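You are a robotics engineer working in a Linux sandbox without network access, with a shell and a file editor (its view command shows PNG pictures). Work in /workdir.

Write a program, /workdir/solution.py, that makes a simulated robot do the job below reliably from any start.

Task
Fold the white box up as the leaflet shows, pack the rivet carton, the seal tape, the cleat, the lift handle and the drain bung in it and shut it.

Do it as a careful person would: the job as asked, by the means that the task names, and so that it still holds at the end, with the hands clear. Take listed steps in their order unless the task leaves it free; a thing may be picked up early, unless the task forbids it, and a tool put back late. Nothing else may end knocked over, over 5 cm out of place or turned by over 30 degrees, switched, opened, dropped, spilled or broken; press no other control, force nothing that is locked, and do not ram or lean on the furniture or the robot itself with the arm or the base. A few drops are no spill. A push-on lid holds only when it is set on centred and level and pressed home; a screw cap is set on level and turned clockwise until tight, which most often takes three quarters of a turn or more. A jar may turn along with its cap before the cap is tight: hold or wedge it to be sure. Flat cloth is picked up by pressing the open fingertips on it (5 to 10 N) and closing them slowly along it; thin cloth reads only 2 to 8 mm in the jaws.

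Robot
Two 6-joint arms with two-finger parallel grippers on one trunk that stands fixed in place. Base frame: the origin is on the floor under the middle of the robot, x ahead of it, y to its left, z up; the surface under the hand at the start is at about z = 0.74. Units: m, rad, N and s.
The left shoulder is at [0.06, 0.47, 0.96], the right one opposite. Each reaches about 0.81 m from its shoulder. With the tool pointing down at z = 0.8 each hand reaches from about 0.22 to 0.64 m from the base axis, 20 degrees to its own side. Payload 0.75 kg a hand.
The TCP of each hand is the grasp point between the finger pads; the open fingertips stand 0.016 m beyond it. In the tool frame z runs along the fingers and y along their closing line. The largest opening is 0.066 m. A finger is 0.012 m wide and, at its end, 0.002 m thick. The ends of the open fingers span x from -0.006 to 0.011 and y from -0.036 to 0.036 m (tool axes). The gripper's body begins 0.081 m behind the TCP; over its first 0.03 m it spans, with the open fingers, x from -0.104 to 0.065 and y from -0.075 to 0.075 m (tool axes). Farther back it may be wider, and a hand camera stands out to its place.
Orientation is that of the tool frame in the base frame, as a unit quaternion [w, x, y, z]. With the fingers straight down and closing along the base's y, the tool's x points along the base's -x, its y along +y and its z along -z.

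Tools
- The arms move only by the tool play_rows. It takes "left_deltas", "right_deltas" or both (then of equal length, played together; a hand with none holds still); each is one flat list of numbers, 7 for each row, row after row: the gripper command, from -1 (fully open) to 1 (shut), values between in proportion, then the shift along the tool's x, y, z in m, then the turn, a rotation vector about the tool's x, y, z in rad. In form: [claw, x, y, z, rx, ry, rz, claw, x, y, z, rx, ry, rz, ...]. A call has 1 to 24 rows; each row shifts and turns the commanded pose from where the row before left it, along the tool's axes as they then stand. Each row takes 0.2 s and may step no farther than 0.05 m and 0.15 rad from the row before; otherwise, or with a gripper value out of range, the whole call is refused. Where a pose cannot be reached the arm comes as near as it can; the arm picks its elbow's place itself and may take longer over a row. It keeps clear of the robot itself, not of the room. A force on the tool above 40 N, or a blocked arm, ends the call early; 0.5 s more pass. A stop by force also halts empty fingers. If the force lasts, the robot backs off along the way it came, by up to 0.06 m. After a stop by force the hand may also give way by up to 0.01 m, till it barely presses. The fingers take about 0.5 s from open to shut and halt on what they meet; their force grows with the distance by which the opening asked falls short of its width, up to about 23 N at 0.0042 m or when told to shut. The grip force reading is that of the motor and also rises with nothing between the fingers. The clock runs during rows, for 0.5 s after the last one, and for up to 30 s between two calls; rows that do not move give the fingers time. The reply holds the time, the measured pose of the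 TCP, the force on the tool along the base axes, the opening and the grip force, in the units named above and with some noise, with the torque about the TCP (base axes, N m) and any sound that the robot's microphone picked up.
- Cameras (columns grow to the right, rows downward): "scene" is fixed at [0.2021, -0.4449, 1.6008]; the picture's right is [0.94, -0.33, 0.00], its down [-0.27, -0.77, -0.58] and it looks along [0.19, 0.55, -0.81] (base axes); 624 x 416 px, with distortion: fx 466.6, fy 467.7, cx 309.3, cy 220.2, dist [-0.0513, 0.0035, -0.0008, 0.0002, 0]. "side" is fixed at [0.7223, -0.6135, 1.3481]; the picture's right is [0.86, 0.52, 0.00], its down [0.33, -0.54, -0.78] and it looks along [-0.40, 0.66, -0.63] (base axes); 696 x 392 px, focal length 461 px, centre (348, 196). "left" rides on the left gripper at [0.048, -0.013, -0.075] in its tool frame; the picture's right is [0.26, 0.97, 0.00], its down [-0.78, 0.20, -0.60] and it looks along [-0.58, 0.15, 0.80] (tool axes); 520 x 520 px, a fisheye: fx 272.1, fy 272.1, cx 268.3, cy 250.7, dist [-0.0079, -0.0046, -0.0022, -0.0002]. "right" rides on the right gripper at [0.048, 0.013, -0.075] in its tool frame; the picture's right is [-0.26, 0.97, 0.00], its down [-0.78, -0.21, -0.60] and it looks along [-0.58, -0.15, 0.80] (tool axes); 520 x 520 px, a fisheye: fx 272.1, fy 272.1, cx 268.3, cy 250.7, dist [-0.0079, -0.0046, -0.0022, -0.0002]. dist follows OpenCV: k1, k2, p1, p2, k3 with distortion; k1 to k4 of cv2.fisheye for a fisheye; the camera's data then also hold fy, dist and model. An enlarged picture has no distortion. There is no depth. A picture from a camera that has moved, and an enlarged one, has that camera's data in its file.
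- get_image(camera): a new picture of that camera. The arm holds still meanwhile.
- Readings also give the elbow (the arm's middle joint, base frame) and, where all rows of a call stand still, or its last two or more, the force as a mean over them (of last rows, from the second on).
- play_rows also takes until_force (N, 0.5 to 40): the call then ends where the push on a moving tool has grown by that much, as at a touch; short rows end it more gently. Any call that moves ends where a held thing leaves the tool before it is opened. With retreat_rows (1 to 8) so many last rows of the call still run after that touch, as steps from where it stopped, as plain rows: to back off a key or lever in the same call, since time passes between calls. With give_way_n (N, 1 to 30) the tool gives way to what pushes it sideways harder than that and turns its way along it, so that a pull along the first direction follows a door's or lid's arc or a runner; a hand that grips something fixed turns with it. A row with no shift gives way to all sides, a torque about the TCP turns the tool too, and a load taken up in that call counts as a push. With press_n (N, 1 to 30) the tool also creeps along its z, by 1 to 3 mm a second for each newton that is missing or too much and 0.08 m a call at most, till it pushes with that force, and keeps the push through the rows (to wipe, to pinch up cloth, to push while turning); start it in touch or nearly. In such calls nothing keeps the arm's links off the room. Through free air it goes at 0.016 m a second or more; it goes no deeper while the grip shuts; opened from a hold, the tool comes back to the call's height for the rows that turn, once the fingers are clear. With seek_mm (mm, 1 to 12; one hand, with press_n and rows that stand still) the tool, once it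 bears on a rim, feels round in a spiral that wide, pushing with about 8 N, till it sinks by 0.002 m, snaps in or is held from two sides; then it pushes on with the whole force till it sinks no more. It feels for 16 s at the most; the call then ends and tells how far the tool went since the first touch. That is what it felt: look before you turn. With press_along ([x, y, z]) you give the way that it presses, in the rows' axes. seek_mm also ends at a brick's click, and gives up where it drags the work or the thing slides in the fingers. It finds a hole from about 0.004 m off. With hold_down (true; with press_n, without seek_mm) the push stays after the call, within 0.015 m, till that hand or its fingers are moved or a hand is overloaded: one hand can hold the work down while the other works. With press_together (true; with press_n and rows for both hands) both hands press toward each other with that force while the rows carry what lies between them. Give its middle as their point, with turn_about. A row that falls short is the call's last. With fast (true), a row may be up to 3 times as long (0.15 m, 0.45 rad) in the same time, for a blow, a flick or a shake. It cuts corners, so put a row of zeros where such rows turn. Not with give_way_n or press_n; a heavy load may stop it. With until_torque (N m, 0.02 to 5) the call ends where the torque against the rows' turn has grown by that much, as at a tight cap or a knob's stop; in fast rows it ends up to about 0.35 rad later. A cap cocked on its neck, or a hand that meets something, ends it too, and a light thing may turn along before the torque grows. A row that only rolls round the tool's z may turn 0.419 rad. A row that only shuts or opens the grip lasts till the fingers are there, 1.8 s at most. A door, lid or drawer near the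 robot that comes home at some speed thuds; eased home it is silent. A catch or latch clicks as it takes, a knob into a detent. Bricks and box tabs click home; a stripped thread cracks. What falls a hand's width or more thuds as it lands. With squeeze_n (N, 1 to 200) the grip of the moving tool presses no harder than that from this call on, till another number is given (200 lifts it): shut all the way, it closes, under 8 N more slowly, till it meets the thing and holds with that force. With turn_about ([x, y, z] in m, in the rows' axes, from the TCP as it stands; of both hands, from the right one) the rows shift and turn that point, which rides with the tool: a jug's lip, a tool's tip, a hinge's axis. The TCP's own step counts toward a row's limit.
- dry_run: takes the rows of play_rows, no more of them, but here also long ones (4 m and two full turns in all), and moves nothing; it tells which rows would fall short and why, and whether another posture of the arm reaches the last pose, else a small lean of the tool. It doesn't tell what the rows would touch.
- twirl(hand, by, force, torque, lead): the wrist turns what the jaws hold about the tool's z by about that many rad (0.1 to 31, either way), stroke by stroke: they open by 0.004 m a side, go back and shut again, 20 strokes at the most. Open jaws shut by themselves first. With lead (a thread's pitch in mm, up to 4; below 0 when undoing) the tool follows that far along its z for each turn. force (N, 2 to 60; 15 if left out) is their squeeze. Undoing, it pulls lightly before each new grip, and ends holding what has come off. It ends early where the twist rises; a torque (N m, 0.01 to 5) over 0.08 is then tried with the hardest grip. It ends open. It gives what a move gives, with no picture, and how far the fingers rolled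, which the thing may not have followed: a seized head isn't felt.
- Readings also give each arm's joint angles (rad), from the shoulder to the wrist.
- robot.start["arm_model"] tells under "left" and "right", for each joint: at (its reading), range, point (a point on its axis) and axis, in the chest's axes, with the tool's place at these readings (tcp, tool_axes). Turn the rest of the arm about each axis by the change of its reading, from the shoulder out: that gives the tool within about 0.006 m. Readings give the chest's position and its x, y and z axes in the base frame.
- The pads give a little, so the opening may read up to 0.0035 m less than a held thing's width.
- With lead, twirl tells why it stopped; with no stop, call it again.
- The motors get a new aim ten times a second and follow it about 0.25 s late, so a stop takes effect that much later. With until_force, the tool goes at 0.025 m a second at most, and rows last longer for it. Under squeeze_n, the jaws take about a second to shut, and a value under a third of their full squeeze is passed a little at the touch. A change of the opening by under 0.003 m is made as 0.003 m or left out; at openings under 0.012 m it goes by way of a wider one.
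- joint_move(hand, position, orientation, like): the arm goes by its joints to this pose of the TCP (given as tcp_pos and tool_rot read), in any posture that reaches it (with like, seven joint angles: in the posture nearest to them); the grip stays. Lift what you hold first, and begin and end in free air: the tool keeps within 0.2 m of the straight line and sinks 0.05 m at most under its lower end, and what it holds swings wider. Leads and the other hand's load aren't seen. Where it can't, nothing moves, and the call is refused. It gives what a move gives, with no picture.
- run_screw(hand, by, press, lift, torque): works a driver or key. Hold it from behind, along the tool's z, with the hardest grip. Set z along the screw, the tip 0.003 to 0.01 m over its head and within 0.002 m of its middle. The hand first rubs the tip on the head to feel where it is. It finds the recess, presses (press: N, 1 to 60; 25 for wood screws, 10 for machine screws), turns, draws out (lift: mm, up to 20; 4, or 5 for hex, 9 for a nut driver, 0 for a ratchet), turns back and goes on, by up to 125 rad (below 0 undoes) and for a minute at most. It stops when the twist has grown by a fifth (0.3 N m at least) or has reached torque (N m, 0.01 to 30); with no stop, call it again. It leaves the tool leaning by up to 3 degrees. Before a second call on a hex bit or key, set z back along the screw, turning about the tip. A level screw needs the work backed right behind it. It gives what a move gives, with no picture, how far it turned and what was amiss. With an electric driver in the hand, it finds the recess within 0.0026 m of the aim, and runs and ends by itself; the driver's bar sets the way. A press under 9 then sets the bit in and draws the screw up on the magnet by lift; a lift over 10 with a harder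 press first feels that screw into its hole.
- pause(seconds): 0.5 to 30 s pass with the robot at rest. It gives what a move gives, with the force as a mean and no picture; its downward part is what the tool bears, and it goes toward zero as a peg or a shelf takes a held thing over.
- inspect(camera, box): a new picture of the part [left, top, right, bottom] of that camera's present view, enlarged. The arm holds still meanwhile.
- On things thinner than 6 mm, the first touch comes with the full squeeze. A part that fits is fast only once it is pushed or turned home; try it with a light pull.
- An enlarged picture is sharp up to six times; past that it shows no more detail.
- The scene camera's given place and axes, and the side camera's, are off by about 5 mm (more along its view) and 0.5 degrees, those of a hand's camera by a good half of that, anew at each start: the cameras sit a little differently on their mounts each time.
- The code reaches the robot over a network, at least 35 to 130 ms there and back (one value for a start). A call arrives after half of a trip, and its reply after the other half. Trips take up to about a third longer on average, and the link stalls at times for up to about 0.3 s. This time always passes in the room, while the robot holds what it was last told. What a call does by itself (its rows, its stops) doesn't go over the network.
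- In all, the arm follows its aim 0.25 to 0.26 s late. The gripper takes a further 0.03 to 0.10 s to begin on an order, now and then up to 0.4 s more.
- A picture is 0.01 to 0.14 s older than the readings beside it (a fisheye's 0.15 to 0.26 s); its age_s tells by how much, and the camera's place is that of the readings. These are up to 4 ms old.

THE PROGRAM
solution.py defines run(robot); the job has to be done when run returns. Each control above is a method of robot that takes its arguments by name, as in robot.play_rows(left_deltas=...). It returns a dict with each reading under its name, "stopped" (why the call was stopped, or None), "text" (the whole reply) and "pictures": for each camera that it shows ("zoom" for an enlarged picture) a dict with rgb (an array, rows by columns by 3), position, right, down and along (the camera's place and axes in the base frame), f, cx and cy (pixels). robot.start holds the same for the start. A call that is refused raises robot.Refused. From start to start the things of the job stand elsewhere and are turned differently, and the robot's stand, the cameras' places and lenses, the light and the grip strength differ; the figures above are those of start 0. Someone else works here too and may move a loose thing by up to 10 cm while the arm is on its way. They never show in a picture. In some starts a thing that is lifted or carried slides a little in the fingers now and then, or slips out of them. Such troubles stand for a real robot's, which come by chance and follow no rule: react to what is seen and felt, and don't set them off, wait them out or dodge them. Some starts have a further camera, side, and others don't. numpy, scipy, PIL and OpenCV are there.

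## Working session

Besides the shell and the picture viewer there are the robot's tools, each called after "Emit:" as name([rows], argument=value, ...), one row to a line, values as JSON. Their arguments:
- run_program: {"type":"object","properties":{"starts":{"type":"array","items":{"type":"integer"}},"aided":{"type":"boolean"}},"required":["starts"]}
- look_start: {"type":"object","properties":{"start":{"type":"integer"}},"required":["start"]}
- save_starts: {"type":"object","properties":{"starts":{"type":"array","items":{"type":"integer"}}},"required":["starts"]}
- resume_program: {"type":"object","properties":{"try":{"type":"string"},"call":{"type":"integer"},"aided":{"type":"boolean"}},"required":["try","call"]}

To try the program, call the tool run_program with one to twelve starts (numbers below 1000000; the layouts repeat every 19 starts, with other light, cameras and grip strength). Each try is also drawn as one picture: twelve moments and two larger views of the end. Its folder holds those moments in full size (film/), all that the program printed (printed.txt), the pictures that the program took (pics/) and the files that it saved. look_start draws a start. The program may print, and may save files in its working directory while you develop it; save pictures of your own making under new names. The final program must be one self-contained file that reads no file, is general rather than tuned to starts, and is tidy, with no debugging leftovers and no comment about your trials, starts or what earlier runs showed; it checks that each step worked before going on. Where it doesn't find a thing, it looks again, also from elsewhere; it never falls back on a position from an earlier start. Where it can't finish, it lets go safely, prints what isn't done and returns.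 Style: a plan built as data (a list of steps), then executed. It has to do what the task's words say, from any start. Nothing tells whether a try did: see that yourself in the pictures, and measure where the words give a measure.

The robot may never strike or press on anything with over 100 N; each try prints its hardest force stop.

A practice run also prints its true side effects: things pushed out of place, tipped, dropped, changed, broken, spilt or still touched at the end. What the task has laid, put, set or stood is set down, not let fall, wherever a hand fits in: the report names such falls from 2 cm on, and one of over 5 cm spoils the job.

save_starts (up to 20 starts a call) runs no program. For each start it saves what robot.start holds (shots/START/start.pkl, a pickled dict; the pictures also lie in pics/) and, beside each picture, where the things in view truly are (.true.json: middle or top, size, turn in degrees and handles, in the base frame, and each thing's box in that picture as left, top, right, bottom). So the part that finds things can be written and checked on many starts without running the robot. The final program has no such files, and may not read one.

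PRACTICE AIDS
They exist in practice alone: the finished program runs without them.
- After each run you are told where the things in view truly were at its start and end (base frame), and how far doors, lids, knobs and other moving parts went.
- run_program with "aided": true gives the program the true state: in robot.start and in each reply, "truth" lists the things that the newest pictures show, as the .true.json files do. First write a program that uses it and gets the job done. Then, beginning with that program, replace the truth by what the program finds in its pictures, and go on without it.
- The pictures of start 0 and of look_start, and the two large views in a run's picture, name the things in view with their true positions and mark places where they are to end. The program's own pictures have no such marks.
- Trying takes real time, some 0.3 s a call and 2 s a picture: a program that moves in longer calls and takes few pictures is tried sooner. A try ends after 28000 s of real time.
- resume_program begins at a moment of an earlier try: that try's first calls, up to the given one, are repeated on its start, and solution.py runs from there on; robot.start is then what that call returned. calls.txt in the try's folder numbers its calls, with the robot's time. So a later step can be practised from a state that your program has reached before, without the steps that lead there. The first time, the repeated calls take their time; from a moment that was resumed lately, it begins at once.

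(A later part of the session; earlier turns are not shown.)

```bash
cd /workdir && cp /tmp/solution_109.py solution.py; for d in runs/128*; do echo $d; grep "^[0-9]* span [1-9]\|span 0 [4-9]\|roll |\|~\|TROUBLE\|!!\|Error" $d/out.txt | cut -c1-130; done
```

```text
runs/128_start214
63 span 12 8.1 | l [115.8 -53.1   6.1] e[-9.7  1.9 -0.8] F[13.4 -2.8 21.2] g46.4
64 span 41 0.0 | l [108.7 -54.8  14.2] e[-11.2   0.2  -3.5] F[-4.7  0.5 24.8] g35.3
    seen 70 1182/1291 far~9 off[ 2 -2]-0 far=9
    seen 107 991/1117 far~28 off[ 1 -3]0 far=29
    seen 121 884/993 far~85 ffe~-5 fbe~-6 off[ 1 -2]0 far=85 fbe=-6 ffe=-6
runs/128_start312
79 span 12 7.2 | l [120.  -49.4   6. ] e[-5.5  5.6 -0.8] F[ 9.  -6.9 21.6] g45.1
80 span 41 0.0 | l [112.  -49.6  14.7] e[-7.9  5.4 -3.1] F[ 0.   1.7 29. ] g37.0
    seen 86 1012/1055 far~2 off[ 4 -1]0 far=2
128 roll | l [ 112.5 -126.5   13.6] e[-4.7  4.  -3. ] F[-2.3  8.5 26.8] g33.1
  !! call 130 ['stopped in row 3 (left hand): the held thing left the tool; the commanded pose is now the measured one'] stopped i
    seen 136 676/724 far~18 off[ 4 -2]0 far=19
    seen 154 523/580 far~87 ffe~-14 fbe~-15 off[ 3 -2]0 far=88 fbe=-14 ffe=-14
runs/128_start322
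53 span 12 5.6 | l [123.8 -48.8   5.8] e[-1.6  6.2 -1.1] F[ 9.9 -7.3 21.4] g46.6
54 span 41 0.1 | l [114.  -49.8  13.1] e[-5.9  5.2 -4.7] F[ 0.4  3.3 28.6] g33.1
    seen 61 1051/1102 far~4 off[-1  3]0 far=5
    seen 74 1050/1151 far~25 off[-2  3]0 far=25
    seen 88 836/912 far~85 ffe~-5 fbe~-6 off[-2  3]0 far=85 fbe=-6 ffe=-5
runs/128_start333
78 span 12 6.5 | l [124.6 -49.7   5.8] e[-0.8  5.3 -1. ] F[ 8.1 -6.8 20.4] g45.9
79 span 41 0.0 | l [115.5 -51.   13.4] e[-4.4  4.  -4.4] F[-3.4  8.4 36.1] g35.9
    seen 86 984/1117 far~4 off[-1  1]0 far=5
    seen 98 959/1144 far~28 off[-2  2]0 far=28
    seen 112 786/898 far~86 ffe~-8 fbe~-10 off[-2  1]0 far=86 fbe=-9 ffe=-9
runs/128_start44
63 span 12 4.7 | l [122.5 -51.8   5.6] e[-3.   3.2 -1.3] F[ 11.5 -10.7  20.1] g49.4
64 span 41 12.3 | l [118.3 -51.1  17.2] e[-1.6  3.9 -0.6] F[ 3.  -1.3 27.9] g45.2
    seen 70 1043/1101 far~11 off[ 3 -1]-0 far=12
    seen 95 839/958 far~26 off[3 0]0 far=26
    seen 109 664/749 far~86 ffe~-7 fbe~-8 off[ 3 -1]-0 far=86 fbe=-8 ffe=-8
```

```bash
cd /workdir && python3 - <<'E'
import re
s=open('dev/job.py').read()
s=s.replace('(self.span_side, self.pinch_ear)','(self.pinch_ear, self.span_side)')
a=s.index('    def span_side('); b=s.index('    def pinch_ear('); c=s.index('    def wedge_side(')
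s=s[:a]+s[b:c]+s[a:b]+s[c:]
open('dev/job.py','w').write(s)
E
python3 dev/final.py && diff /tmp/solution_109.py solution.py; cp solution.py /tmp/solution_129.py; rm -rf /tmp/dev_ctx17; cp -r dev /tmp/dev_ctx17; awk 'length>132' solution.py | wc -l; python3 -m pyflakes solution.py 2>&1 | head
```

```text
undefined {'show'}
unused []
2208 lines; longest 133
1229a1230,1235
> def side_span(box, s, gap, angle=0, force=0):
>     """The jaws span a side: the inner fingertip bears on its crease, the outer one lies lower, against its edge."""
>     goal = swung(box, SIDES[s], at(box, (126 * s, -55, 3), -UP, 90, gap), angle - 3)
>     return goal.but(push=rz(box.yaw) @ [-0.25 * s, 0, -1] * force)
> 
> 
1720,1722c1726,1734
<         if self.box[SIDES[s]] < 3:
<             self.start_side(s)
<         if self.box[SIDES[s]] < 14:
---
>         name = SIDES[s]
>         for roll_up in (self.pinch_ear, self.span_side):
>             if self.box[name] < 3:
>                 roll_up(s)
>                 self.box[name] = 20
>                 self.go("left", side_push(self.box, s, 20, 20), 0.05)
>                 self.watch("left", shift=0.045, loose={name: (0, 40)})
>         require(self.box[name] > 1, "the side did not come off the table")
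>         if self.box[name] < 14:
1724c1736
<         if self.box[SIDES[s]] < 82:
---
>         if self.box[name] < 82:
1727,1729c1739,1741
<     def start_side(self, s):
<         """Pinch the side's front ear by its edges and roll it up, so that the side stays off the table."""
<         rig, name = self.rig, SIDES[s]
---
>     def pinch_ear(self, s):
>         """Roll the flat side up by its front ear, pinched by its edges."""
>         rig = self.rig
1731,1733c1743,1744
<                                     side_hands(box, s)], rising=name)
<         self.park("right")
<         self.go("left", ear_pinch(self.box, s, 105, -166, 50, 0), 0.014)
---
>                                     side_hands(box, s)], rising=SIDES[s])
>         self.go_alone("left", ear_pinch(self.box, s, 105, -166, 50, 0).but(UP * 0.014))
1739,1740c1750,1751
<         rig.move(speed=0.06, rest=3, left=[ear_pinch(box, s, 104).but(gap=0.028)] * 2 + ear_roll(box, s, [5], 8)
<                  + ear_roll(box, s, (12, 24, 36, 48), 17))
---
>         rig.move(rest=1, left=ear_pinch(box, s, 104).but(gap=0.028))
>         rig.move(speed=0.06, rest=3, left=ear_roll(box, s, [5], 8) + ear_roll(box, s, (12, 24, 36, 48), 17))
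1743,1746c1754,1767
<         self.box[name] = 20
<         self.go("left", side_push(self.box, s, 20, 20), 0.05)
<         self.watch("left", shift=0.045, loose={name: (0, 40)})
<         require(self.box[name] > 1, "the side did not come off the table")
---
> 
>     def span_side(self, s):
>         """Roll the flat side up between the fingertips. The inner one holds by friction, so the squeeze begins gently."""
>         rig = self.rig
>         self.make_room(lambda box: [{"left": [side_span(box, s, 60, a) for a in (0, 25, 46)]}, side_hands(box, s)], rising=SIDES[s])
>         self.go_alone("left", side_span(self.box, s, 60).but(UP * 0.017))
>         self.watch("left")
>         rig.move(left=side_span(self.box, s, 60).but(UP * 0.007))
>         rig.settle("left", tries=3)
>         for gap, squeeze, force, angles in ((60, 200, 3, [0]), (50, 200, 3, [0, 0]), (50, 200, 22, [0]), (36, 7, 22, [0, 0]),
>                                             (36, 7, 25 + 3 * s, [12]), (36, 13, 25 + 3 * s, [13, 20, 27, 34, 41])):
>             rig.move(speed=0.04, squeeze=squeeze, left=[side_span(self.box, s, gap, a, force) for a in angles])
>             if angles[0]: show(f"span {angles[-1]} {rig.reply['left_gripper_force']}", "left")
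>         rig.move(rest=1, left=[side_span(self.box, s, 46, 28, 5), side_span(self.box, s, 58, 24)])
1
python3.13: No module named pyflakes
```

Emit:
run_program(starts=[333,342,344,345,346,347,348,349,350,351,352])

```text
start 333: the program crashed; ended at 207 s after 115 calls; force stops 0; side effects: kit box right side is still touched; picture: runs/129_start333/film.png
truly, at the start (base frame, m): white box middle [0.361, 0.203, 0.741], turned 33.0 degrees; rivet carton middle [0.633, -0.126, 0.75], turned 114.0 degrees; white box inside top [0.36, 0.205, 0.743], turned 33.0 degrees; seal tape middle [0.407, -0.085, 0.749], turned -85.0 degrees; cleat middle [0.513, -0.008, 0.749], turned 67.0 degrees; lift handle middle [0.262, -0.1, 0.75], turned -104.0 degrees; drain bung middle [0.391, -0.158, 0.75], turned -30.0 degrees; white box left side middle [0.255, 0.135, 0.741], turned to 0.0 degrees (shut 90.0, open 0.0); white box front wall middle [0.416, 0.118, 0.741], turned to -0.0 degrees (shut 90.0, open 0.0); white box back wall middle [0.306, 0.288, 0.741], turned to -0.0 degrees (shut 90.0, open 0.0); white box left front ear middle [0.31, 0.049, 0.741], turned to -0.0 degrees (shut 90.0, open 0.0); white box left back ear middle [0.2, 0.22, 0.741], turned to 0.0 degrees (shut 90.0, open 0.0); lamp rocker middle [0.37, -0.33, 0.759], turned -87.0 degrees; white box wall top middle [0.431, 0.095, 0.741], turned to -0.0 degrees (shut 90.0, open 0.0); white box inner wall middle [0.445, 0.071, 0.741], turned to -0.0 degrees (shut 90.0, open 0.0); white box right side middle [0.467, 0.271, 0.741], turned to 0.0 degrees (shut 90.0, open 0.0)
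truly, at the end (base frame, m): white box middle [0.295, 0.194, 0.742], turned 27.0 degrees; rivet carton middle [0.633, -0.126, 0.75], turned 114.0 degrees; white box inside top [0.294, 0.195, 0.743], turned 27.0 degrees; seal tape middle [0.407, -0.085, 0.749], turned -85.0 degrees; cleat middle [0.513, -0.008, 0.749], turned 67.0 degrees; lift handle middle [0.262, -0.1, 0.75], turned -104.0 degrees; drain bung middle [0.391, -0.158, 0.75], turned -30.0 degrees; white box right front ear middle [0.454, 0.16, 0.742], turned to 0.2 degrees (shut 90.0, open 0.0); white box right side middle [0.407, 0.251, 0.741], turned to -0.0 degrees (shut 90.0, open 0.0); white box front wall middle [0.341, 0.104, 0.742], turned to 0.0 degrees (shut 90.0, open 0.0); white box wall top middle [0.354, 0.079, 0.742], turned to -0.1 degrees (shut 90.0, open 0.0); white box right back ear middle [0.361, 0.341, 0.742], turned to 0.2 degrees (shut 90.0, open 0.0); white box inner wall middle [0.366, 0.054, 0.742], turned to 0.0 degrees (shut 90.0, open 0.0); white box back wall middle [0.249, 0.284, 0.742], turned to 0.0 degrees (shut 90.0, open 0.0); white box left front ear middle [0.23, 0.045, 0.742], turned to 0.0 degrees (shut 90.0, open 0.0); white box right lid wing middle [0.306, 0.425, 0.742], turned to 0.0 degrees (shut 90.0, open 0.0)
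truly, parts that move: white box left side turns from 90 (shut) to 0 (open) degrees: 0 at the start, 0 to 0.5 on the way, 0.5 at the end; white box front wall turns from 90 (shut) to 0 (open) degrees: -0 at the start, -0.2 to -0 on the way, 0 at the end; white box back wall turns from 90 (shut) to 0 (open) degrees: -0 at the start, -0.1 to -0 on the way, 0 at the end; white box left front ear turns from 90 (shut) to 0 (open) degrees: -0 at the start, -0 to -0 on the way, 0 at the end; white box left back ear turns from 90 (shut) to 0 (open) degrees: 0 at the start, 0 to 0 on the way, 0 at the end; white box wall top turns from 90 (shut) to 0 (open) degrees: -0 at the start, -0.1 to -0 on the way, -0.1 at the end; white box inner wall turns from 90 (shut) to 0 (open) degrees: -0 at the start, -0 to 0.2 on the way, 0 at the end; white box right side turns from 90 (shut) to 0 (open) degrees: 0 at the start, -0.1 to 0.1 on the way, -0 at the end
Done: find the blank and the things
Traceback (most recent call last):
  File "solution.py", line 2200, in run
    trouble = carry_out(job, *how)
  File "solution.py", line 2190, in carry_out
    step(job, *args)
    ~~~~^^^^^^^^^^^^
  File "solution.py", line 1729, in fold_side
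    roll_up(s)
    ~~~~~~~^^^
  File "solution.py", line 1766, in span_side
    if angles[0]: show(f"span {angles[-1]} {rig.reply['left_gripper_force']}", "left")
                  ^^^^
NameError: name 'show' is not defined

start 342: the program ran to its end; ended at 902 s after 477 calls; force stops 0; side effects: none; picture: runs/129_start342/film.png
truly, at the start (base frame, m): white box middle [0.323, 0.141, 0.741], turned -16.0 degrees; rivet carton middle [0.587, -0.137, 0.75], turned -1.0 degrees; white box inside top [0.323, 0.143, 0.743], turned -16.0 degrees; seal tape middle [0.674, -0.138, 0.749], turned 147.0 degrees; cleat middle [0.443, -0.148, 0.749], turned -155.0 degrees; lift handle middle [0.492, -0.263, 0.75], turned 152.0 degrees; drain bung middle [0.324, -0.156, 0.75], turned 24.0 degrees; white box front wall middle [0.295, 0.044, 0.741], turned to -0.0 degrees (shut 90.0, open 0.0); white box wall top middle [0.287, 0.017, 0.741], turned to -0.0 degrees (shut 90.0, open 0.0); white box right front ear middle [0.415, 0.007, 0.741], turned to -0.0 degrees (shut 90.0, open 0.0); white box right side middle [0.444, 0.106, 0.741], turned to 0.0 degrees (shut 90.0, open 0.0); white box inner wall middle [0.279, -0.009, 0.741], turned to -0.0 degrees (shut 90.0, open 0.0); white box back wall middle [0.351, 0.238, 0.741], turned to -0.0 degrees (shut 90.0, open 0.0); white box right back ear middle [0.472, 0.202, 0.741], turned to 0.0 degrees (shut 90.0, open 0.0); white box left front ear middle [0.173, 0.078, 0.741], turned to -0.0 degrees (shut 90.0, open 0.0); white box left side middle [0.202, 0.177, 0.741], turned to 0.0 degrees (shut 90.0, open 0.0)
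truly, at the end (base frame, m): white box middle [0.366, 0.055, 0.741], turned -6.0 degrees; rivet carton middle [0.395, 0.055, 0.753], turned 84.0 degrees; white box inside top [0.366, 0.057, 0.743], turned -6.0 degrees; seal tape middle [0.341, 0.03, 0.752], turned 160.0 degrees; cleat middle [0.304, 0.062, 0.752], turned -96.0 degrees; lift handle middle [0.434, 0.047, 0.753], turned 84.0 degrees; drain bung middle [0.35, 0.089, 0.753], turned 84.0 degrees; lamp rocker middle [0.37, -0.386, 0.759], turned -94.0 degrees; lamp rocker middle [0.37, -0.442, 0.759], turned -88.0 degrees; lamp rocker middle [0.37, -0.33, 0.759], turned -87.0 degrees; horn rocker middle [0.37, -0.498, 0.759], turned -92.0 degrees; power outlet barrel middle [0.455, -0.42, 0.76], turned -90.0 degrees; voltmeter middle [0.455, -0.345, 0.754], turned -86.0 degrees; main switch grip middle [0.455, -0.488, 0.756], turned -96.0 degrees; cube relay middle [0.53, -0.421, 0.758], turned -93.0 degrees; cube relay middle [0.53, -0.355, 0.758], turned -85.0 degrees
truly, parts that move: white box front wall turns from 90 (shut) to 0 (open) degrees: -0 at the start, -2.3 to 90.5 on the way, 89.4 at the end; white box wall top turns from 90 (shut) to 0 (open) degrees: -0 at the start, -0.1 to 97.3 on the way, 91.3 at the end; white box right front ear turns from 90 (shut) to 0 (open) degrees: -0 at the start, -26.9 to 151.9 on the way, 89.6 at the end; white box right side turns from 90 (shut) to 0 (open) degrees: 0 at the start, 0 to 147.8 on the way, 89.7 at the end; white box inner wall turns from 90 (shut) to 0 (open) degrees: -0 at the start, -0 to 109.9 on the way, 87.9 at the end; white box back wall turns from 90 (shut) to 0 (open) degrees: -0 at the start, -1 to 90.5 on the way, 87.5 at the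 end; white box right back ear turns from 90 (shut) to 0 (open) degrees: 0 at the start, -27.2 to 151.2 on the way, 90 at the end; white box left front ear turns from 90 (shut) to 0 (open) degrees: -0 at the start, -30.7 to 153.7 on the way, 89.6 at the end
Done: find the blank and the things
Done: fold the far side up
Done: fold the near side up
Done: fold the near back ear in
Done: fold the far back ear in
Done: fold the far front ear in
Done: fold the near front ear in
Done: raise the front wall
Done: roll the inner wall over
Done: press the tabs home
Done: lift the lid off the table
Done: fold the far wing
Done: crease the far wing
Done: fold the near wing
Done: crease the near wing
Done: fold the flap
Done: bring the tray near the things
Done: pack the rivet carton
Done: pack the seal tape
Done: pack the cleat
Done: pack the lift handle
Done: pack the drain bung
Done: shut the lid
Done: take the hands away

start 344: the program ran to its end; ended at 963 s after 539 calls; force stops 0; side effects: none; picture: runs/129_start344/film.png
truly, at the start (base frame, m): white box middle [0.385, 0.121, 0.741], turned -11.0 degrees; rivet carton middle [0.479, -0.116, 0.75], turned 160.0 degrees; white box inside top [0.386, 0.123, 0.743], turned -11.0 degrees; seal tape middle [0.472, -0.257, 0.749], turned -120.0 degrees; cleat middle [0.575, -0.063, 0.749], turned 158.0 degrees; lift handle middle [0.625, -0.219, 0.75], turned -1.0 degrees; drain bung middle [0.357, -0.17, 0.75], turned 26.0 degrees; lamp rocker middle [0.37, -0.33, 0.759], turned -87.0 degrees; voltmeter middle [0.455, -0.345, 0.754], turned -86.0 degrees; lamp rocker middle [0.37, -0.386, 0.759], turned -94.0 degrees; cube relay middle [0.53, -0.355, 0.758], turned -85.0 degrees; power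 outlet barrel middle [0.455, -0.42, 0.76], turned -90.0 degrees; lamp rocker middle [0.37, -0.442, 0.759], turned -88.0 degrees; white box left side middle [0.261, 0.145, 0.741], turned to 0.0 degrees (shut 90.0, open 0.0); white box front wall middle [0.366, 0.022, 0.741], turned to -0.0 degrees (shut 90.0, open 0.0); cube relay middle [0.53, -0.421, 0.758], turned -93.0 degrees
truly, at the end (base frame, m): white box middle [0.35, 0.072, 0.741], turned -12.0 degrees; rivet carton middle [0.38, 0.072, 0.753], turned -102.0 degrees; white box inside top [0.35, 0.073, 0.743], turned -12.0 degrees; seal tape middle [0.322, 0.053, 0.752], turned -83.0 degrees; cleat middle [0.286, 0.086, 0.752], turned -103.0 degrees; lift handle middle [0.415, 0.06, 0.753], turned 78.0 degrees; drain bung middle [0.331, 0.104, 0.753], turned 78.0 degrees; lamp rocker middle [0.37, -0.386, 0.759], turned -94.0 degrees; lamp rocker middle [0.37, -0.442, 0.759], turned -88.0 degrees; lamp rocker middle [0.37, -0.33, 0.759], turned -87.0 degrees; horn rocker middle [0.37, -0.498, 0.759], turned -92.0 degrees; power outlet barrel middle [0.455, -0.42, 0.76], turned -90.0 degrees; voltmeter middle [0.455, -0.345, 0.754], turned -86.0 degrees; main switch grip middle [0.455, -0.488, 0.756], turned -96.0 degrees; cube relay middle [0.53, -0.421, 0.758], turned -93.0 degrees; cube relay middle [0.53, -0.355, 0.758], turned -85.0 degrees
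truly, parts that move: white box left side turns from 90 (shut) to 0 (open) degrees: 0 at the start, 0 to 146.4 on the way, 89 at the end; white box front wall turns from 90 (shut) to 0 (open) degrees: -0 at the start, -2.5 to 90.8 on the way, 89.4 at the end; white box left lid wing turns from 90 (shut) to 0 (open) degrees: 0 at the start, 0 to 165.2 on the way, 94.3 at the end; white box lid flap turns from 90 (shut) to 0 (open) degrees: 0 at the start, -11.1 to 117.5 on the way, 85 at the end; white box back wall turns from 90 (shut) to 0 (open) degrees: -0 at the start, -1 to 90.5 on the way, 87.6 at the end; white box lid turns from 90 (shut) to 0 (open) degrees: 0 at the start, -8 to 94.7 on the way, 94.7 at the end; white box left back ear turns from 90 (shut) to 0 (open) degrees: 0 at the start, -23.1 to 154.7 on the way, 89.5 at the end; white box right back ear turns from 90 (shut) to 0 (open) degrees: 0 at the start, -28.3 to 154.3 on the way, 89.4 at the end
Done: find the blank and the things
Done: fold the far side up
Done: fold the near side up
Done: fold the near back ear in
Done: fold the far back ear in
Done: fold the far front ear in
Done: fold the near front ear in
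Done: raise the front wall
Done: roll the inner wall over
Done: press the tabs home
Done: lift the lid off the table
Done: fold the far wing
Done: crease the far wing
Done: fold the near wing
Done: crease the near wing
Done: fold the flap
Done: bring the tray near the things
Done: pack the rivet carton
Done: pack the seal tape
Done: pack the cleat
Done: pack the lift handle
Done: pack the drain bung
Done: shut the lid
Done: take the hands away

start 345: the program ran to its end; ended at 918 s after 503 calls; force stops 0; side effects: none; picture: runs/129_start345/film.png
truly, at the start (base frame, m): white box middle [0.336, 0.142, 0.741], turned 24.0 degrees; rivet carton middle [0.4, -0.235, 0.75], turned 0.0 degrees; white box inside top [0.335, 0.144, 0.743], turned 24.0 degrees; seal tape middle [0.334, -0.148, 0.749], turned 163.0 degrees; cleat middle [0.498, -0.054, 0.749], turned -15.0 degrees; lift handle middle [0.548, -0.193, 0.75], turned 118.0 degrees; drain bung middle [0.45, -0.172, 0.75], turned -18.0 degrees; white box front wall middle [0.378, 0.05, 0.741], turned to -0.0 degrees (shut 90.0, open 0.0); white box wall top middle [0.389, 0.025, 0.741], turned to -0.0 degrees (shut 90.0, open 0.0); lamp rocker middle [0.32, -0.28, 0.759], turned -87.0 degrees; white box inner wall middle [0.401, 0.0, 0.741], turned to -0.0 degrees (shut 90.0, open 0.0); voltmeter middle [0.405, -0.295, 0.754], turned -86.0 degrees; white box left side middle [0.221, 0.09, 0.741], turned to 0.0 degrees (shut 90.0, open 0.0); white box left front ear middle [0.264, -0.003, 0.741], turned to -0.0 degrees (shut 90.0, open 0.0); white box right side middle [0.451, 0.194, 0.741], turned to 0.0 degrees (shut 90.0, open 0.0); white box back wall middle [0.294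, 0.235, 0.741], turned to -0.0 degrees (shut 90.0, open 0.0)
truly, at the end (base frame, m): white box middle [0.33, 0.079, 0.741], turned -1.0 degrees; rivet carton middle [0.359, 0.076, 0.753], turned -91.0 degrees; white box inside top [0.33, 0.081, 0.743], turned -1.0 degrees; seal tape middle [0.307, 0.054, 0.752], turned 43.0 degrees; cleat middle [0.265, 0.081, 0.752], turned 89.0 degrees; lift handle middle [0.398, 0.076, 0.753], turned 88.0 degrees; drain bung middle [0.307, 0.109, 0.753], turned 89.0 degrees; lamp rocker middle [0.32, -0.392, 0.759], turned -88.0 degrees; horn rocker middle [0.32, -0.448, 0.759], turned -92.0 degrees; lamp rocker middle [0.32, -0.336, 0.759], turned -94.0 degrees; lamp rocker middle [0.32, -0.28, 0.759], turned -87.0 degrees; power outlet barrel middle [0.405, -0.37, 0.76], turned -90.0 degrees; main switch grip middle [0.405, -0.438, 0.756], turned -96.0 degrees; voltmeter middle [0.404, -0.302, 0.754], turned -87.0 degrees; cube relay middle [0.48, -0.371, 0.758], turned -93.0 degrees; cube relay middle [0.48, -0.305, 0.758], turned -85.0 degrees
truly, parts that move: white box front wall turns from 90 (shut) to 0 (open) degrees: -0 at the start, -2 to 90.6 on the way, 89.4 at the end; white box wall top turns from 90 (shut) to 0 (open) degrees: -0 at the start, -0.1 to 97.2 on the way, 88.9 at the end; white box inner wall turns from 90 (shut) to 0 (open) degrees: -0 at the start, -0 to 109.8 on the way, 90.2 at the end; white box left side turns from 90 (shut) to 0 (open) degrees: 0 at the start, 0 to 148 on the way, 89.7 at the end; white box left front ear turns from 90 (shut) to 0 (open) degrees: -0 at the start, -27.3 to 152.6 on the way, 89.6 at the end; white box right side turns from 90 (shut) to 0 (open) degrees: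 0 at the start, 0 to 150.7 on the way, 89.8 at the end; white box back wall turns from 90 (shut) to 0 (open) degrees: -0 at the start, -1 to 90.5 on the way, 87.9 at the end; white box lid flap turns from 90 (shut) to 0 (open) degrees: 0 at the start, -11.5 to 117 on the way, 85 at the end
Done: find the blank and the things
Done: fold the far side up
Done: fold the near side up
Done: fold the near back ear in
Done: fold the far back ear in
Done: fold the far front ear in
Done: fold the near front ear in
Done: raise the front wall
Done: roll the inner wall over
Done: press the tabs home
Done: lift the lid off the table
Done: fold the far wing
Done: crease the far wing
Done: fold the near wing
Done: crease the near wing
Done: fold the flap
Done: bring the tray near the things
Done: pack the rivet carton
Done: pack the seal tape
Done: pack the cleat
Done: pack the lift handle
Done: pack the drain bung
Done: shut the lid
Done: take the hands away

start 346: the program ran to its end; ended at 978 s after 533 calls; force stops 0; side effects: none; picture: runs/129_start346/film.png
truly, at the start (base frame, m): white box middle [0.484, 0.214, 0.741], turned 4.0 degrees; rivet carton middle [0.32, -0.048, 0.75], turned 129.0 degrees; white box inside top [0.484, 0.215, 0.743], turned 4.0 degrees; seal tape middle [0.55, -0.033, 0.749], turned 18.0 degrees; cleat middle [0.442, -0.042, 0.749], turned 28.0 degrees; lift handle middle [0.537, -0.129, 0.75], turned 99.0 degrees; drain bung middle [0.435, -0.125, 0.75], turned -22.0 degrees; lamp rocker middle [0.37, -0.23, 0.759], turned -87.0 degrees; white box left side middle [0.358, 0.205, 0.741], turned to 0.0 degrees (shut 90.0, open 0.0); white box left back ear middle [0.352, 0.306, 0.741], turned to 0.0 degrees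 (shut 90.0, open 0.0); lamp rocker middle [0.37, -0.286, 0.759], turned -94.0 degrees; white box left front ear middle [0.365, 0.103, 0.741], turned to -0.0 degrees (shut 90.0, open 0.0); voltmeter middle [0.455, -0.245, 0.754], turned -86.0 degrees; white box back wall middle [0.478, 0.315, 0.741], turned to -0.0 degrees (shut 90.0, open 0.0); white box front wall middle [0.491, 0.112, 0.741], turned to -0.0 degrees (shut 90.0, open 0.0); lamp rocker middle [0.37, -0.342, 0.759], turned -88.0 degrees
truly, at the end (base frame, m): white box middle [0.34, 0.13, 0.741], turned -3.0 degrees; rivet carton middle [0.37, 0.133, 0.753], turned 88.0 degrees; white box inside top [0.34, 0.131, 0.743], turned -3.0 degrees; seal tape middle [0.313, 0.104, 0.752], turned 60.0 degrees; cleat middle [0.275, 0.131, 0.752], turned 89.0 degrees; lift handle middle [0.406, 0.125, 0.753], turned 87.0 degrees; drain bung middle [0.317, 0.161, 0.753], turned 88.0 degrees; horn rocker middle [0.37, -0.398, 0.759], turned -92.0 degrees; lamp rocker middle [0.37, -0.342, 0.759], turned -88.0 degrees; lamp rocker middle [0.37, -0.286, 0.759], turned -94.0 degrees; main switch grip middle [0.455, -0.388, 0.756], turned -96.0 degrees; lamp rocker middle [0.37, -0.23, 0.759], turned -87.0 degrees; power outlet barrel middle [0.455, -0.32, 0.76], turned -90.0 degrees; white box left back ear middle [0.271, 0.207, 0.766], turned to 89.4 degrees (shut 90.0, open 0.0); white box back wall middle [0.345, 0.207, 0.766], turned to 87.5 degrees (shut 90.0, open 0.0); voltmeter middle [0.455, -0.245, 0.754], turned -86.0 degrees
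truly, parts that move: white box left side turns from 90 (shut) to 0 (open) degrees: 0 at the start, 0 to 148.1 on the way, 89.6 at the end; white box left back ear turns from 90 (shut) to 0 (open) degrees: 0 at the start, -27.7 to 154.7 on the way, 89.4 at the end; white box left front ear turns from 90 (shut) to 0 (open) degrees: -0 at the start, -27.4 to 153.6 on the way, 89.6 at the end; white box back wall turns from 90 (shut) to 0 (open) degrees: -0 at the start, -1 to 90.5 on the way, 87.5 at the end; white box front wall turns from 90 (shut) to 0 (open) degrees: -0 at the start, -2.2 to 90.9 on the way, 89.4 at the end; white box left lid wing turns from 90 (shut) to 0 (open) degrees: 0 at the start, 0 to 164.3 on the way, 93.1 at the end; white box lid turns from 90 (shut) to 0 (open) degrees: 0 at the start, -4.9 to 93.6 on the way, 93.6 at the end; white box right back ear turns from 90 (shut) to 0 (open) degrees: 0 at the start, -24.7 to 153.8 on the way, 90.1 at the end
Done: find the blank and the things
Done: fold the far side up
Done: fold the near side up
Done: fold the near back ear in
Done: fold the far back ear in
Done: fold the far front ear in
Done: fold the near front ear in
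Done: raise the front wall
Done: roll the inner wall over
Done: press the tabs home
Done: lift the lid off the table
Done: fold the far wing
Done: crease the far wing
Done: fold the near wing
Done: crease the near wing
Done: fold the flap
Done: bring the tray near the things
Done: pack the rivet carton
Done: pack the seal tape
Done: pack the cleat
Done: pack the lift handle
Done: pack the drain bung
Done: shut the lid
Done: take the hands away

start 347: the program ran to its end; ended at 1014 s after 584 calls; force stops 0; side effects: none; picture: runs/129_start347/film.png
truly, at the start (base frame, m): white box middle [0.388, 0.142, 0.741], turned -21.0 degrees; rivet carton middle [0.361, -0.146, 0.75], turned 108.0 degrees; white box inside top [0.389, 0.144, 0.743], turned -21.0 degrees; seal tape middle [0.649, -0.194, 0.749], turned -98.0 degrees; cleat middle [0.51, -0.297, 0.749], turned 33.0 degrees; lift handle middle [0.499, -0.057, 0.75], turned 178.0 degrees; drain bung middle [0.538, -0.183, 0.75], turned 31.0 degrees; lamp rocker middle [0.42, -0.38, 0.759], turned -87.0 degrees; voltmeter middle [0.505, -0.395, 0.754], turned -86.0 degrees; lamp rocker middle [0.42, -0.436, 0.759], turned -94.0 degrees; cube relay middle [0.58, -0.405, 0.758], turned -85.0 degrees; power outlet barrel middle [0.505, -0.47, 0.76], turned -90.0 degrees; lamp rocker middle [0.42, -0.492, 0.759], turned -88.0 degrees; white box left front ear middle [0.234, 0.091, 0.741], turned to -0.0 degrees (shut 90.0, open 0.0); white box right front ear middle [0.47, 0.002, 0.741], turned to -0.0 degrees (shut 90.0, open 0.0); cube relay middle [0.58, -0.471, 0.758], turned -93.0 degrees
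truly, at the end (base frame, m): white box middle [0.376, 0.073, 0.741], turned -12.0 degrees; rivet carton middle [0.406, 0.068, 0.753], turned 79.0 degrees; white box inside top [0.377, 0.075, 0.743], turned -12.0 degrees; seal tape middle [0.349, 0.054, 0.752], turned -17.0 degrees; cleat middle [0.313, 0.084, 0.752], turned 78.0 degrees; lift handle middle [0.441, 0.064, 0.75], turned -101.0 degrees; drain bung middle [0.364, 0.111, 0.753], turned 78.0 degrees; lamp rocker middle [0.42, -0.38, 0.759], turned -87.0 degrees; lamp rocker middle [0.42, -0.436, 0.759], turned -94.0 degrees; lamp rocker middle [0.42, -0.492, 0.759], turned -88.0 degrees; horn rocker middle [0.42, -0.548, 0.759], turned -92.0 degrees; voltmeter middle [0.505, -0.395, 0.754], turned -86.0 degrees; power outlet barrel middle [0.505, -0.47, 0.76], turned -90.0 degrees; main switch grip middle [0.505, -0.538, 0.756], turned -96.0 degrees; white box left back ear middle [0.32, 0.161, 0.766], turned to 89.4 degrees (shut 90.0, open 0.0); cube relay middle [0.58, -0.405, 0.758], turned -85.0 degrees
truly, parts that move: white box left front ear turns from 90 (shut) to 0 (open) degrees: -0 at the start, -26.6 to 154.1 on the way, 89.6 at the end; white box right front ear turns from 90 (shut) to 0 (open) degrees: -0 at the start, -28.2 to 151.8 on the way, 89.6 at the end; white box left lid wing turns from 90 (shut) to 0 (open) degrees: 0 at the start, 0 to 166 on the way, 92.8 at the end; white box left back ear turns from 90 (shut) to 0 (open) degrees: 0 at the start, -26.9 to 154.7 on the way, 89.4 at the end; white box lid turns from 90 (shut) to 0 (open) degrees: 0 at the start, -7.1 to 94.7 on the way, 94.7 at the end; white box back wall turns from 90 (shut) to 0 (open) degrees: -0 at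 the start, -1 to 90.5 on the way, 87.6 at the end; white box left side turns from 90 (shut) to 0 (open) degrees: 0 at the start, 0 to 147.7 on the way, 89.5 at the end; white box right back ear turns from 90 (shut) to 0 (open) degrees: 0 at the start, -28.5 to 154.6 on the way, 90.1 at the end
Done: find the blank and the things
Done: fold the far side up
Done: fold the near side up
Done: fold the near back ear in
Done: fold the far back ear in
Done: fold the far front ear in
Done: fold the near front ear in
Done: raise the front wall
Done: roll the inner wall over
Done: press the tabs home
Done: lift the lid off the table
Done: fold the far wing
Done: crease the far wing
Done: fold the near wing
Done: crease the near wing
Done: fold the flap
Done: bring the tray near the things
Done: pack the rivet carton
Done: pack the seal tape
Done: pack the cleat
Done: pack the lift handle
Done: pack the drain bung
Done: shut the lid
Done: take the hands away

start 348: the program ran to its end; ended at 930 s after 528 calls; force stops 0; side effects: none; picture: runs/129_start348/film.png
truly, at the start (base frame, m): white box middle [0.401, 0.099, 0.741], turned 8.0 degrees; rivet carton middle [0.508, -0.193, 0.75], turned 93.0 degrees; white box inside top [0.401, 0.1, 0.743], turned 8.0 degrees; seal tape middle [0.632, -0.188, 0.749], turned -16.0 degrees; cleat middle [0.434, -0.168, 0.749], turned -54.0 degrees; lift handle middle [0.326, -0.335, 0.75], turned -167.0 degrees; drain bung middle [0.341, -0.163, 0.75], turned -19.0 degrees; white box left side middle [0.276, 0.082, 0.741], turned to 0.0 degrees (shut 90.0, open 0.0); white box front wall middle [0.414, -0.002, 0.741], turned to -0.0 degrees (shut 90.0, open 0.0); white box left front ear middle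 [0.29, -0.02, 0.741], turned to -0.0 degrees (shut 90.0, open 0.0); white box wall top middle [0.418, -0.029, 0.741], turned to -0.0 degrees (shut 90.0, open 0.0); white box inner wall middle [0.422, -0.057, 0.741], turned to -0.0 degrees (shut 90.0, open 0.0); white box back wall middle [0.388, 0.199, 0.741], turned to -0.0 degrees (shut 90.0, open 0.0); white box left back ear middle [0.263, 0.182, 0.741], turned to 0.0 degrees (shut 90.0, open 0.0); lamp rocker middle [0.37, -0.43, 0.759], turned -87.0 degrees; white box right side middle [0.526, 0.115, 0.741], turned to 0.0 degrees (shut 90.0, open 0.0)
truly, at the end (base frame, m): white box middle [0.356, 0.081, 0.741], turned -9.0 degrees; rivet carton middle [0.385, 0.077, 0.753], turned 81.0 degrees; white box inside top [0.356, 0.083, 0.743], turned -9.0 degrees; lift handle middle [0.421, 0.068, 0.753], turned 81.0 degrees; lamp rocker middle [0.37, -0.43, 0.759], turned -87.0 degrees; lamp rocker middle [0.37, -0.486, 0.759], turned -94.0 degrees; lamp rocker middle [0.37, -0.542, 0.759], turned -88.0 degrees; voltmeter middle [0.455, -0.445, 0.754], turned -86.0 degrees; power outlet barrel middle [0.455, -0.52, 0.76], turned -90.0 degrees; horn rocker middle [0.37, -0.598, 0.759], turned -92.0 degrees; cube relay middle [0.53, -0.455, 0.758], turned -85.0 degrees; main switch grip middle [0.455, -0.588, 0.756], turned -96.0 degrees; white box left back ear middle [0.294, 0.165, 0.766], turned to 89.4 degrees (shut 90.0, open 0.0); cube relay middle [0.53, -0.521, 0.758], turned -93.0 degrees; white box back wall middle [0.368, 0.158, 0.766], turned to 87.5 degrees (shut 90.0, open 0.0); white box left lid wing middle [0.262, 0.1, 0.77], turned to 94.7 degrees (shut 90.0, open 0.0)
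truly, parts that move: white box left side turns from 90 (shut) to 0 (open) degrees: 0 at the start, 0 to 149.4 on the way, 89.4 at the end; white box front wall turns from 90 (shut) to 0 (open) degrees: -0 at the start, -2.4 to 90.6 on the way, 89.4 at the end; white box left front ear turns from 90 (shut) to 0 (open) degrees: -0 at the start, -31.2 to 154.5 on the way, 89.6 at the end; white box wall top turns from 90 (shut) to 0 (open) degrees: -0 at the start, -0.1 to 97.2 on the way, 89 at the end; white box inner wall turns from 90 (shut) to 0 (open) degrees: -0 at the start, -0 to 111.2 on the way, 90.2 at the end; white box back wall turns from 90 (shut) to 0 (open) degrees: -0 at the start, -1 to 90.5 on the way, 87.5 at the end; white box left back ear turns from 90 (shut) to 0 (open) degrees: 0 at the start, -31.7 to 154.5 on the way, 89.4 at the end; white box right side turns from 90 (shut) to 0 (open) degrees: 0 at the start, 0 to 149.9 on the way, 89.9 at the end
Done: find the blank and the things
Done: fold the far side up
Done: fold the near side up
Done: fold the near back ear in
Done: fold the far back ear in
Done: fold the far front ear in
Done: fold the near front ear in
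Done: raise the front wall
Done: roll the inner wall over
Done: press the tabs home
Done: lift the lid off the table
Done: fold the far wing
Done: crease the far wing
Done: fold the near wing
Done: crease the near wing
Done: fold the flap
Done: bring the tray near the things
Done: pack the rivet carton
Done: pack the seal tape
Done: pack the cleat
Done: pack the lift handle
Done: pack the drain bung
Done: shut the lid
Done: take the hands away

start 349: the program ran to its end; ended at 1232 s after 681 calls; force stops 0; side effects: none; picture: runs/129_start349/film.png
truly, at the start (base frame, m): white box middle [0.354, 0.163, 0.741], turned 20.0 degrees; rivet carton middle [0.525, -0.121, 0.75], turned 4.0 degrees; white box inside top [0.353, 0.165, 0.743], turned 20.0 degrees; seal tape middle [0.54, -0.244, 0.749], turned -53.0 degrees; cleat middle [0.602, -0.03, 0.749], turned 145.0 degrees; lift handle middle [0.435, -0.082, 0.75], turned -31.0 degrees; drain bung middle [0.323, -0.115, 0.75], turned 19.0 degrees; white box front wall middle [0.388, 0.068, 0.741], turned to -0.0 degrees (shut 90.0, open 0.0); lamp rocker middle [0.37, -0.33, 0.759], turned -87.0 degrees; white box left side middle [0.235, 0.121, 0.741], turned to 0.0 degrees (shut 90.0, open 0.0); white box wall top middle [0.397, 0.042, 0.741], turned to -0.0 degrees (shut 90.0, open 0.0); white box left front ear middle [0.269, 0.025, 0.741], turned to -0.0 degrees (shut 90.0, open 0.0); white box back wall middle [0.32, 0.259, 0.741], turned to -0.0 degrees (shut 90.0, open 0.0); white box inner wall middle [0.406, 0.016, 0.741], turned to -0.0 degrees (shut 90.0, open 0.0); voltmeter middle [0.455, -0.345, 0.754], turned -86.0 degrees; white box left back ear middle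 [0.201, 0.216, 0.741], turned to 0.0 degrees (shut 90.0, open 0.0)
truly, at the end (base frame, m): white box middle [0.326, 0.056, 0.741], turned 7.0 degrees; rivet carton middle [0.355, 0.062, 0.753], turned 97.0 degrees; white box inside top [0.326, 0.058, 0.743], turned 7.0 degrees; seal tape middle [0.312, 0.032, 0.752], turned 179.0 degrees; cleat middle [0.261, 0.046, 0.752], turned -83.0 degrees; lift handle middle [0.391, 0.064, 0.753], turned -82.0 degrees; drain bung middle [0.3, 0.084, 0.753], turned 97.0 degrees; lamp rocker middle [0.37, -0.386, 0.759], turned -94.0 degrees; lamp rocker middle [0.37, -0.442, 0.759], turned -88.0 degrees; lamp rocker middle [0.37, -0.33, 0.759], turned -87.0 degrees; horn rocker middle [0.37, -0.498, 0.759], turned -92.0 degrees; power outlet barrel middle [0.455, -0.42, 0.76], turned -90.0 degrees; voltmeter middle [0.455, -0.345, 0.754], turned -86.0 degrees; main switch grip middle [0.455, -0.488, 0.756], turned -96.0 degrees; cube relay middle [0.53, -0.421, 0.758], turned -93.0 degrees; cube relay middle [0.53, -0.355, 0.758], turned -85.0 degrees
truly, parts that move: white box front wall turns from 90 (shut) to 0 (open) degrees: -0 at the start, -2.3 to 90.7 on the way, 89.4 at the end; white box left side turns from 90 (shut) to 0 (open) degrees: 0 at the start, 0 to 147.2 on the way, 89.7 at the end; white box wall top turns from 90 (shut) to 0 (open) degrees: -0 at the start, -0.1 to 97.4 on the way, 89.4 at the end; white box left front ear turns from 90 (shut) to 0 (open) degrees: -0 at the start, -24.8 to 153.1 on the way, 89.6 at the end; white box back wall turns from 90 (shut) to 0 (open) degrees: -0 at the start, -1 to 90.5 on the way, 87.5 at the end; white box inner wall turns from 90 (shut) to 0 (open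) degrees: -0 at the start, -0 to 109.6 on the way, 89.8 at the end; white box left back ear turns from 90 (shut) to 0 (open) degrees: 0 at the start, -25.1 to 155.5 on the way, 86.3 at the end; white box lid flap turns from 90 (shut) to 0 (open) degrees: 0 at the start, -11.3 to 117.4 on the way, 86.4 at the end
Done: find the blank and the things
Done: fold the far side up
Done: fold the near side up
Done: fold the near back ear in
Done: fold the far back ear in
Done: fold the far front ear in
Done: fold the near front ear in
Done: raise the front wall
Done: roll the inner wall over
Done: press the tabs home
Done: lift the lid off the table
Done: fold the far wing
Done: crease the far wing
Done: fold the near wing
Done: crease the near wing
Done: fold the flap
Done: bring the tray near the things
Done: pack the rivet carton
Done: pack the seal tape
Done: pack the cleat (attempt 5)
Done: pack the lift handle
Done: pack the drain bung
Done: shut the lid
Done: take the hands away

start 350: the program ran to its end; ended at 1041 s after 561 calls; force stops 0; side effects: none; picture: runs/129_start350/film.png
truly, at the start (base frame, m): white box middle [0.414, 0.066, 0.741], turned -7.0 degrees; rivet carton middle [0.511, -0.313, 0.75], turned 100.0 degrees; white box inside top [0.415, 0.068, 0.743], turned -7.0 degrees; seal tape middle [0.511, -0.202, 0.749], turned 89.0 degrees; cleat middle [0.635, -0.118, 0.749], turned 175.0 degrees; lift handle middle [0.582, -0.198, 0.75], turned 102.0 degrees; drain bung middle [0.419, -0.19, 0.75], turned 17.0 degrees; white box left side middle [0.289, 0.081, 0.741], turned to 0.0 degrees (shut 90.0, open 0.0); white box left back ear middle [0.301, 0.181, 0.741], turned to 0.0 degrees (shut 90.0, open 0.0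); white box left front ear middle [0.277, -0.021, 0.741], turned to -0.0 degrees (shut 90.0, open 0.0); white box back wall middle [0.426, 0.167, 0.741], turned to -0.0 degrees (shut 90.0, open 0.0); white box front wall middle [0.402, -0.035, 0.741], turned to -0.0 degrees (shut 90.0, open 0.0); white box wall top middle [0.399, -0.062, 0.741], turned to -0.0 degrees (shut 90.0, open 0.0); white box inner wall middle [0.396, -0.089, 0.741], turned to -0.0 degrees (shut 90.0, open 0.0); white box right side middle [0.54, 0.051, 0.741], turned to 0.0 degrees (shut 90.0, open 0.0); white box left lid wing middle [0.323, 0.279, 0.741], turned to 0.0 degrees (shut 90.0, open 0.0)
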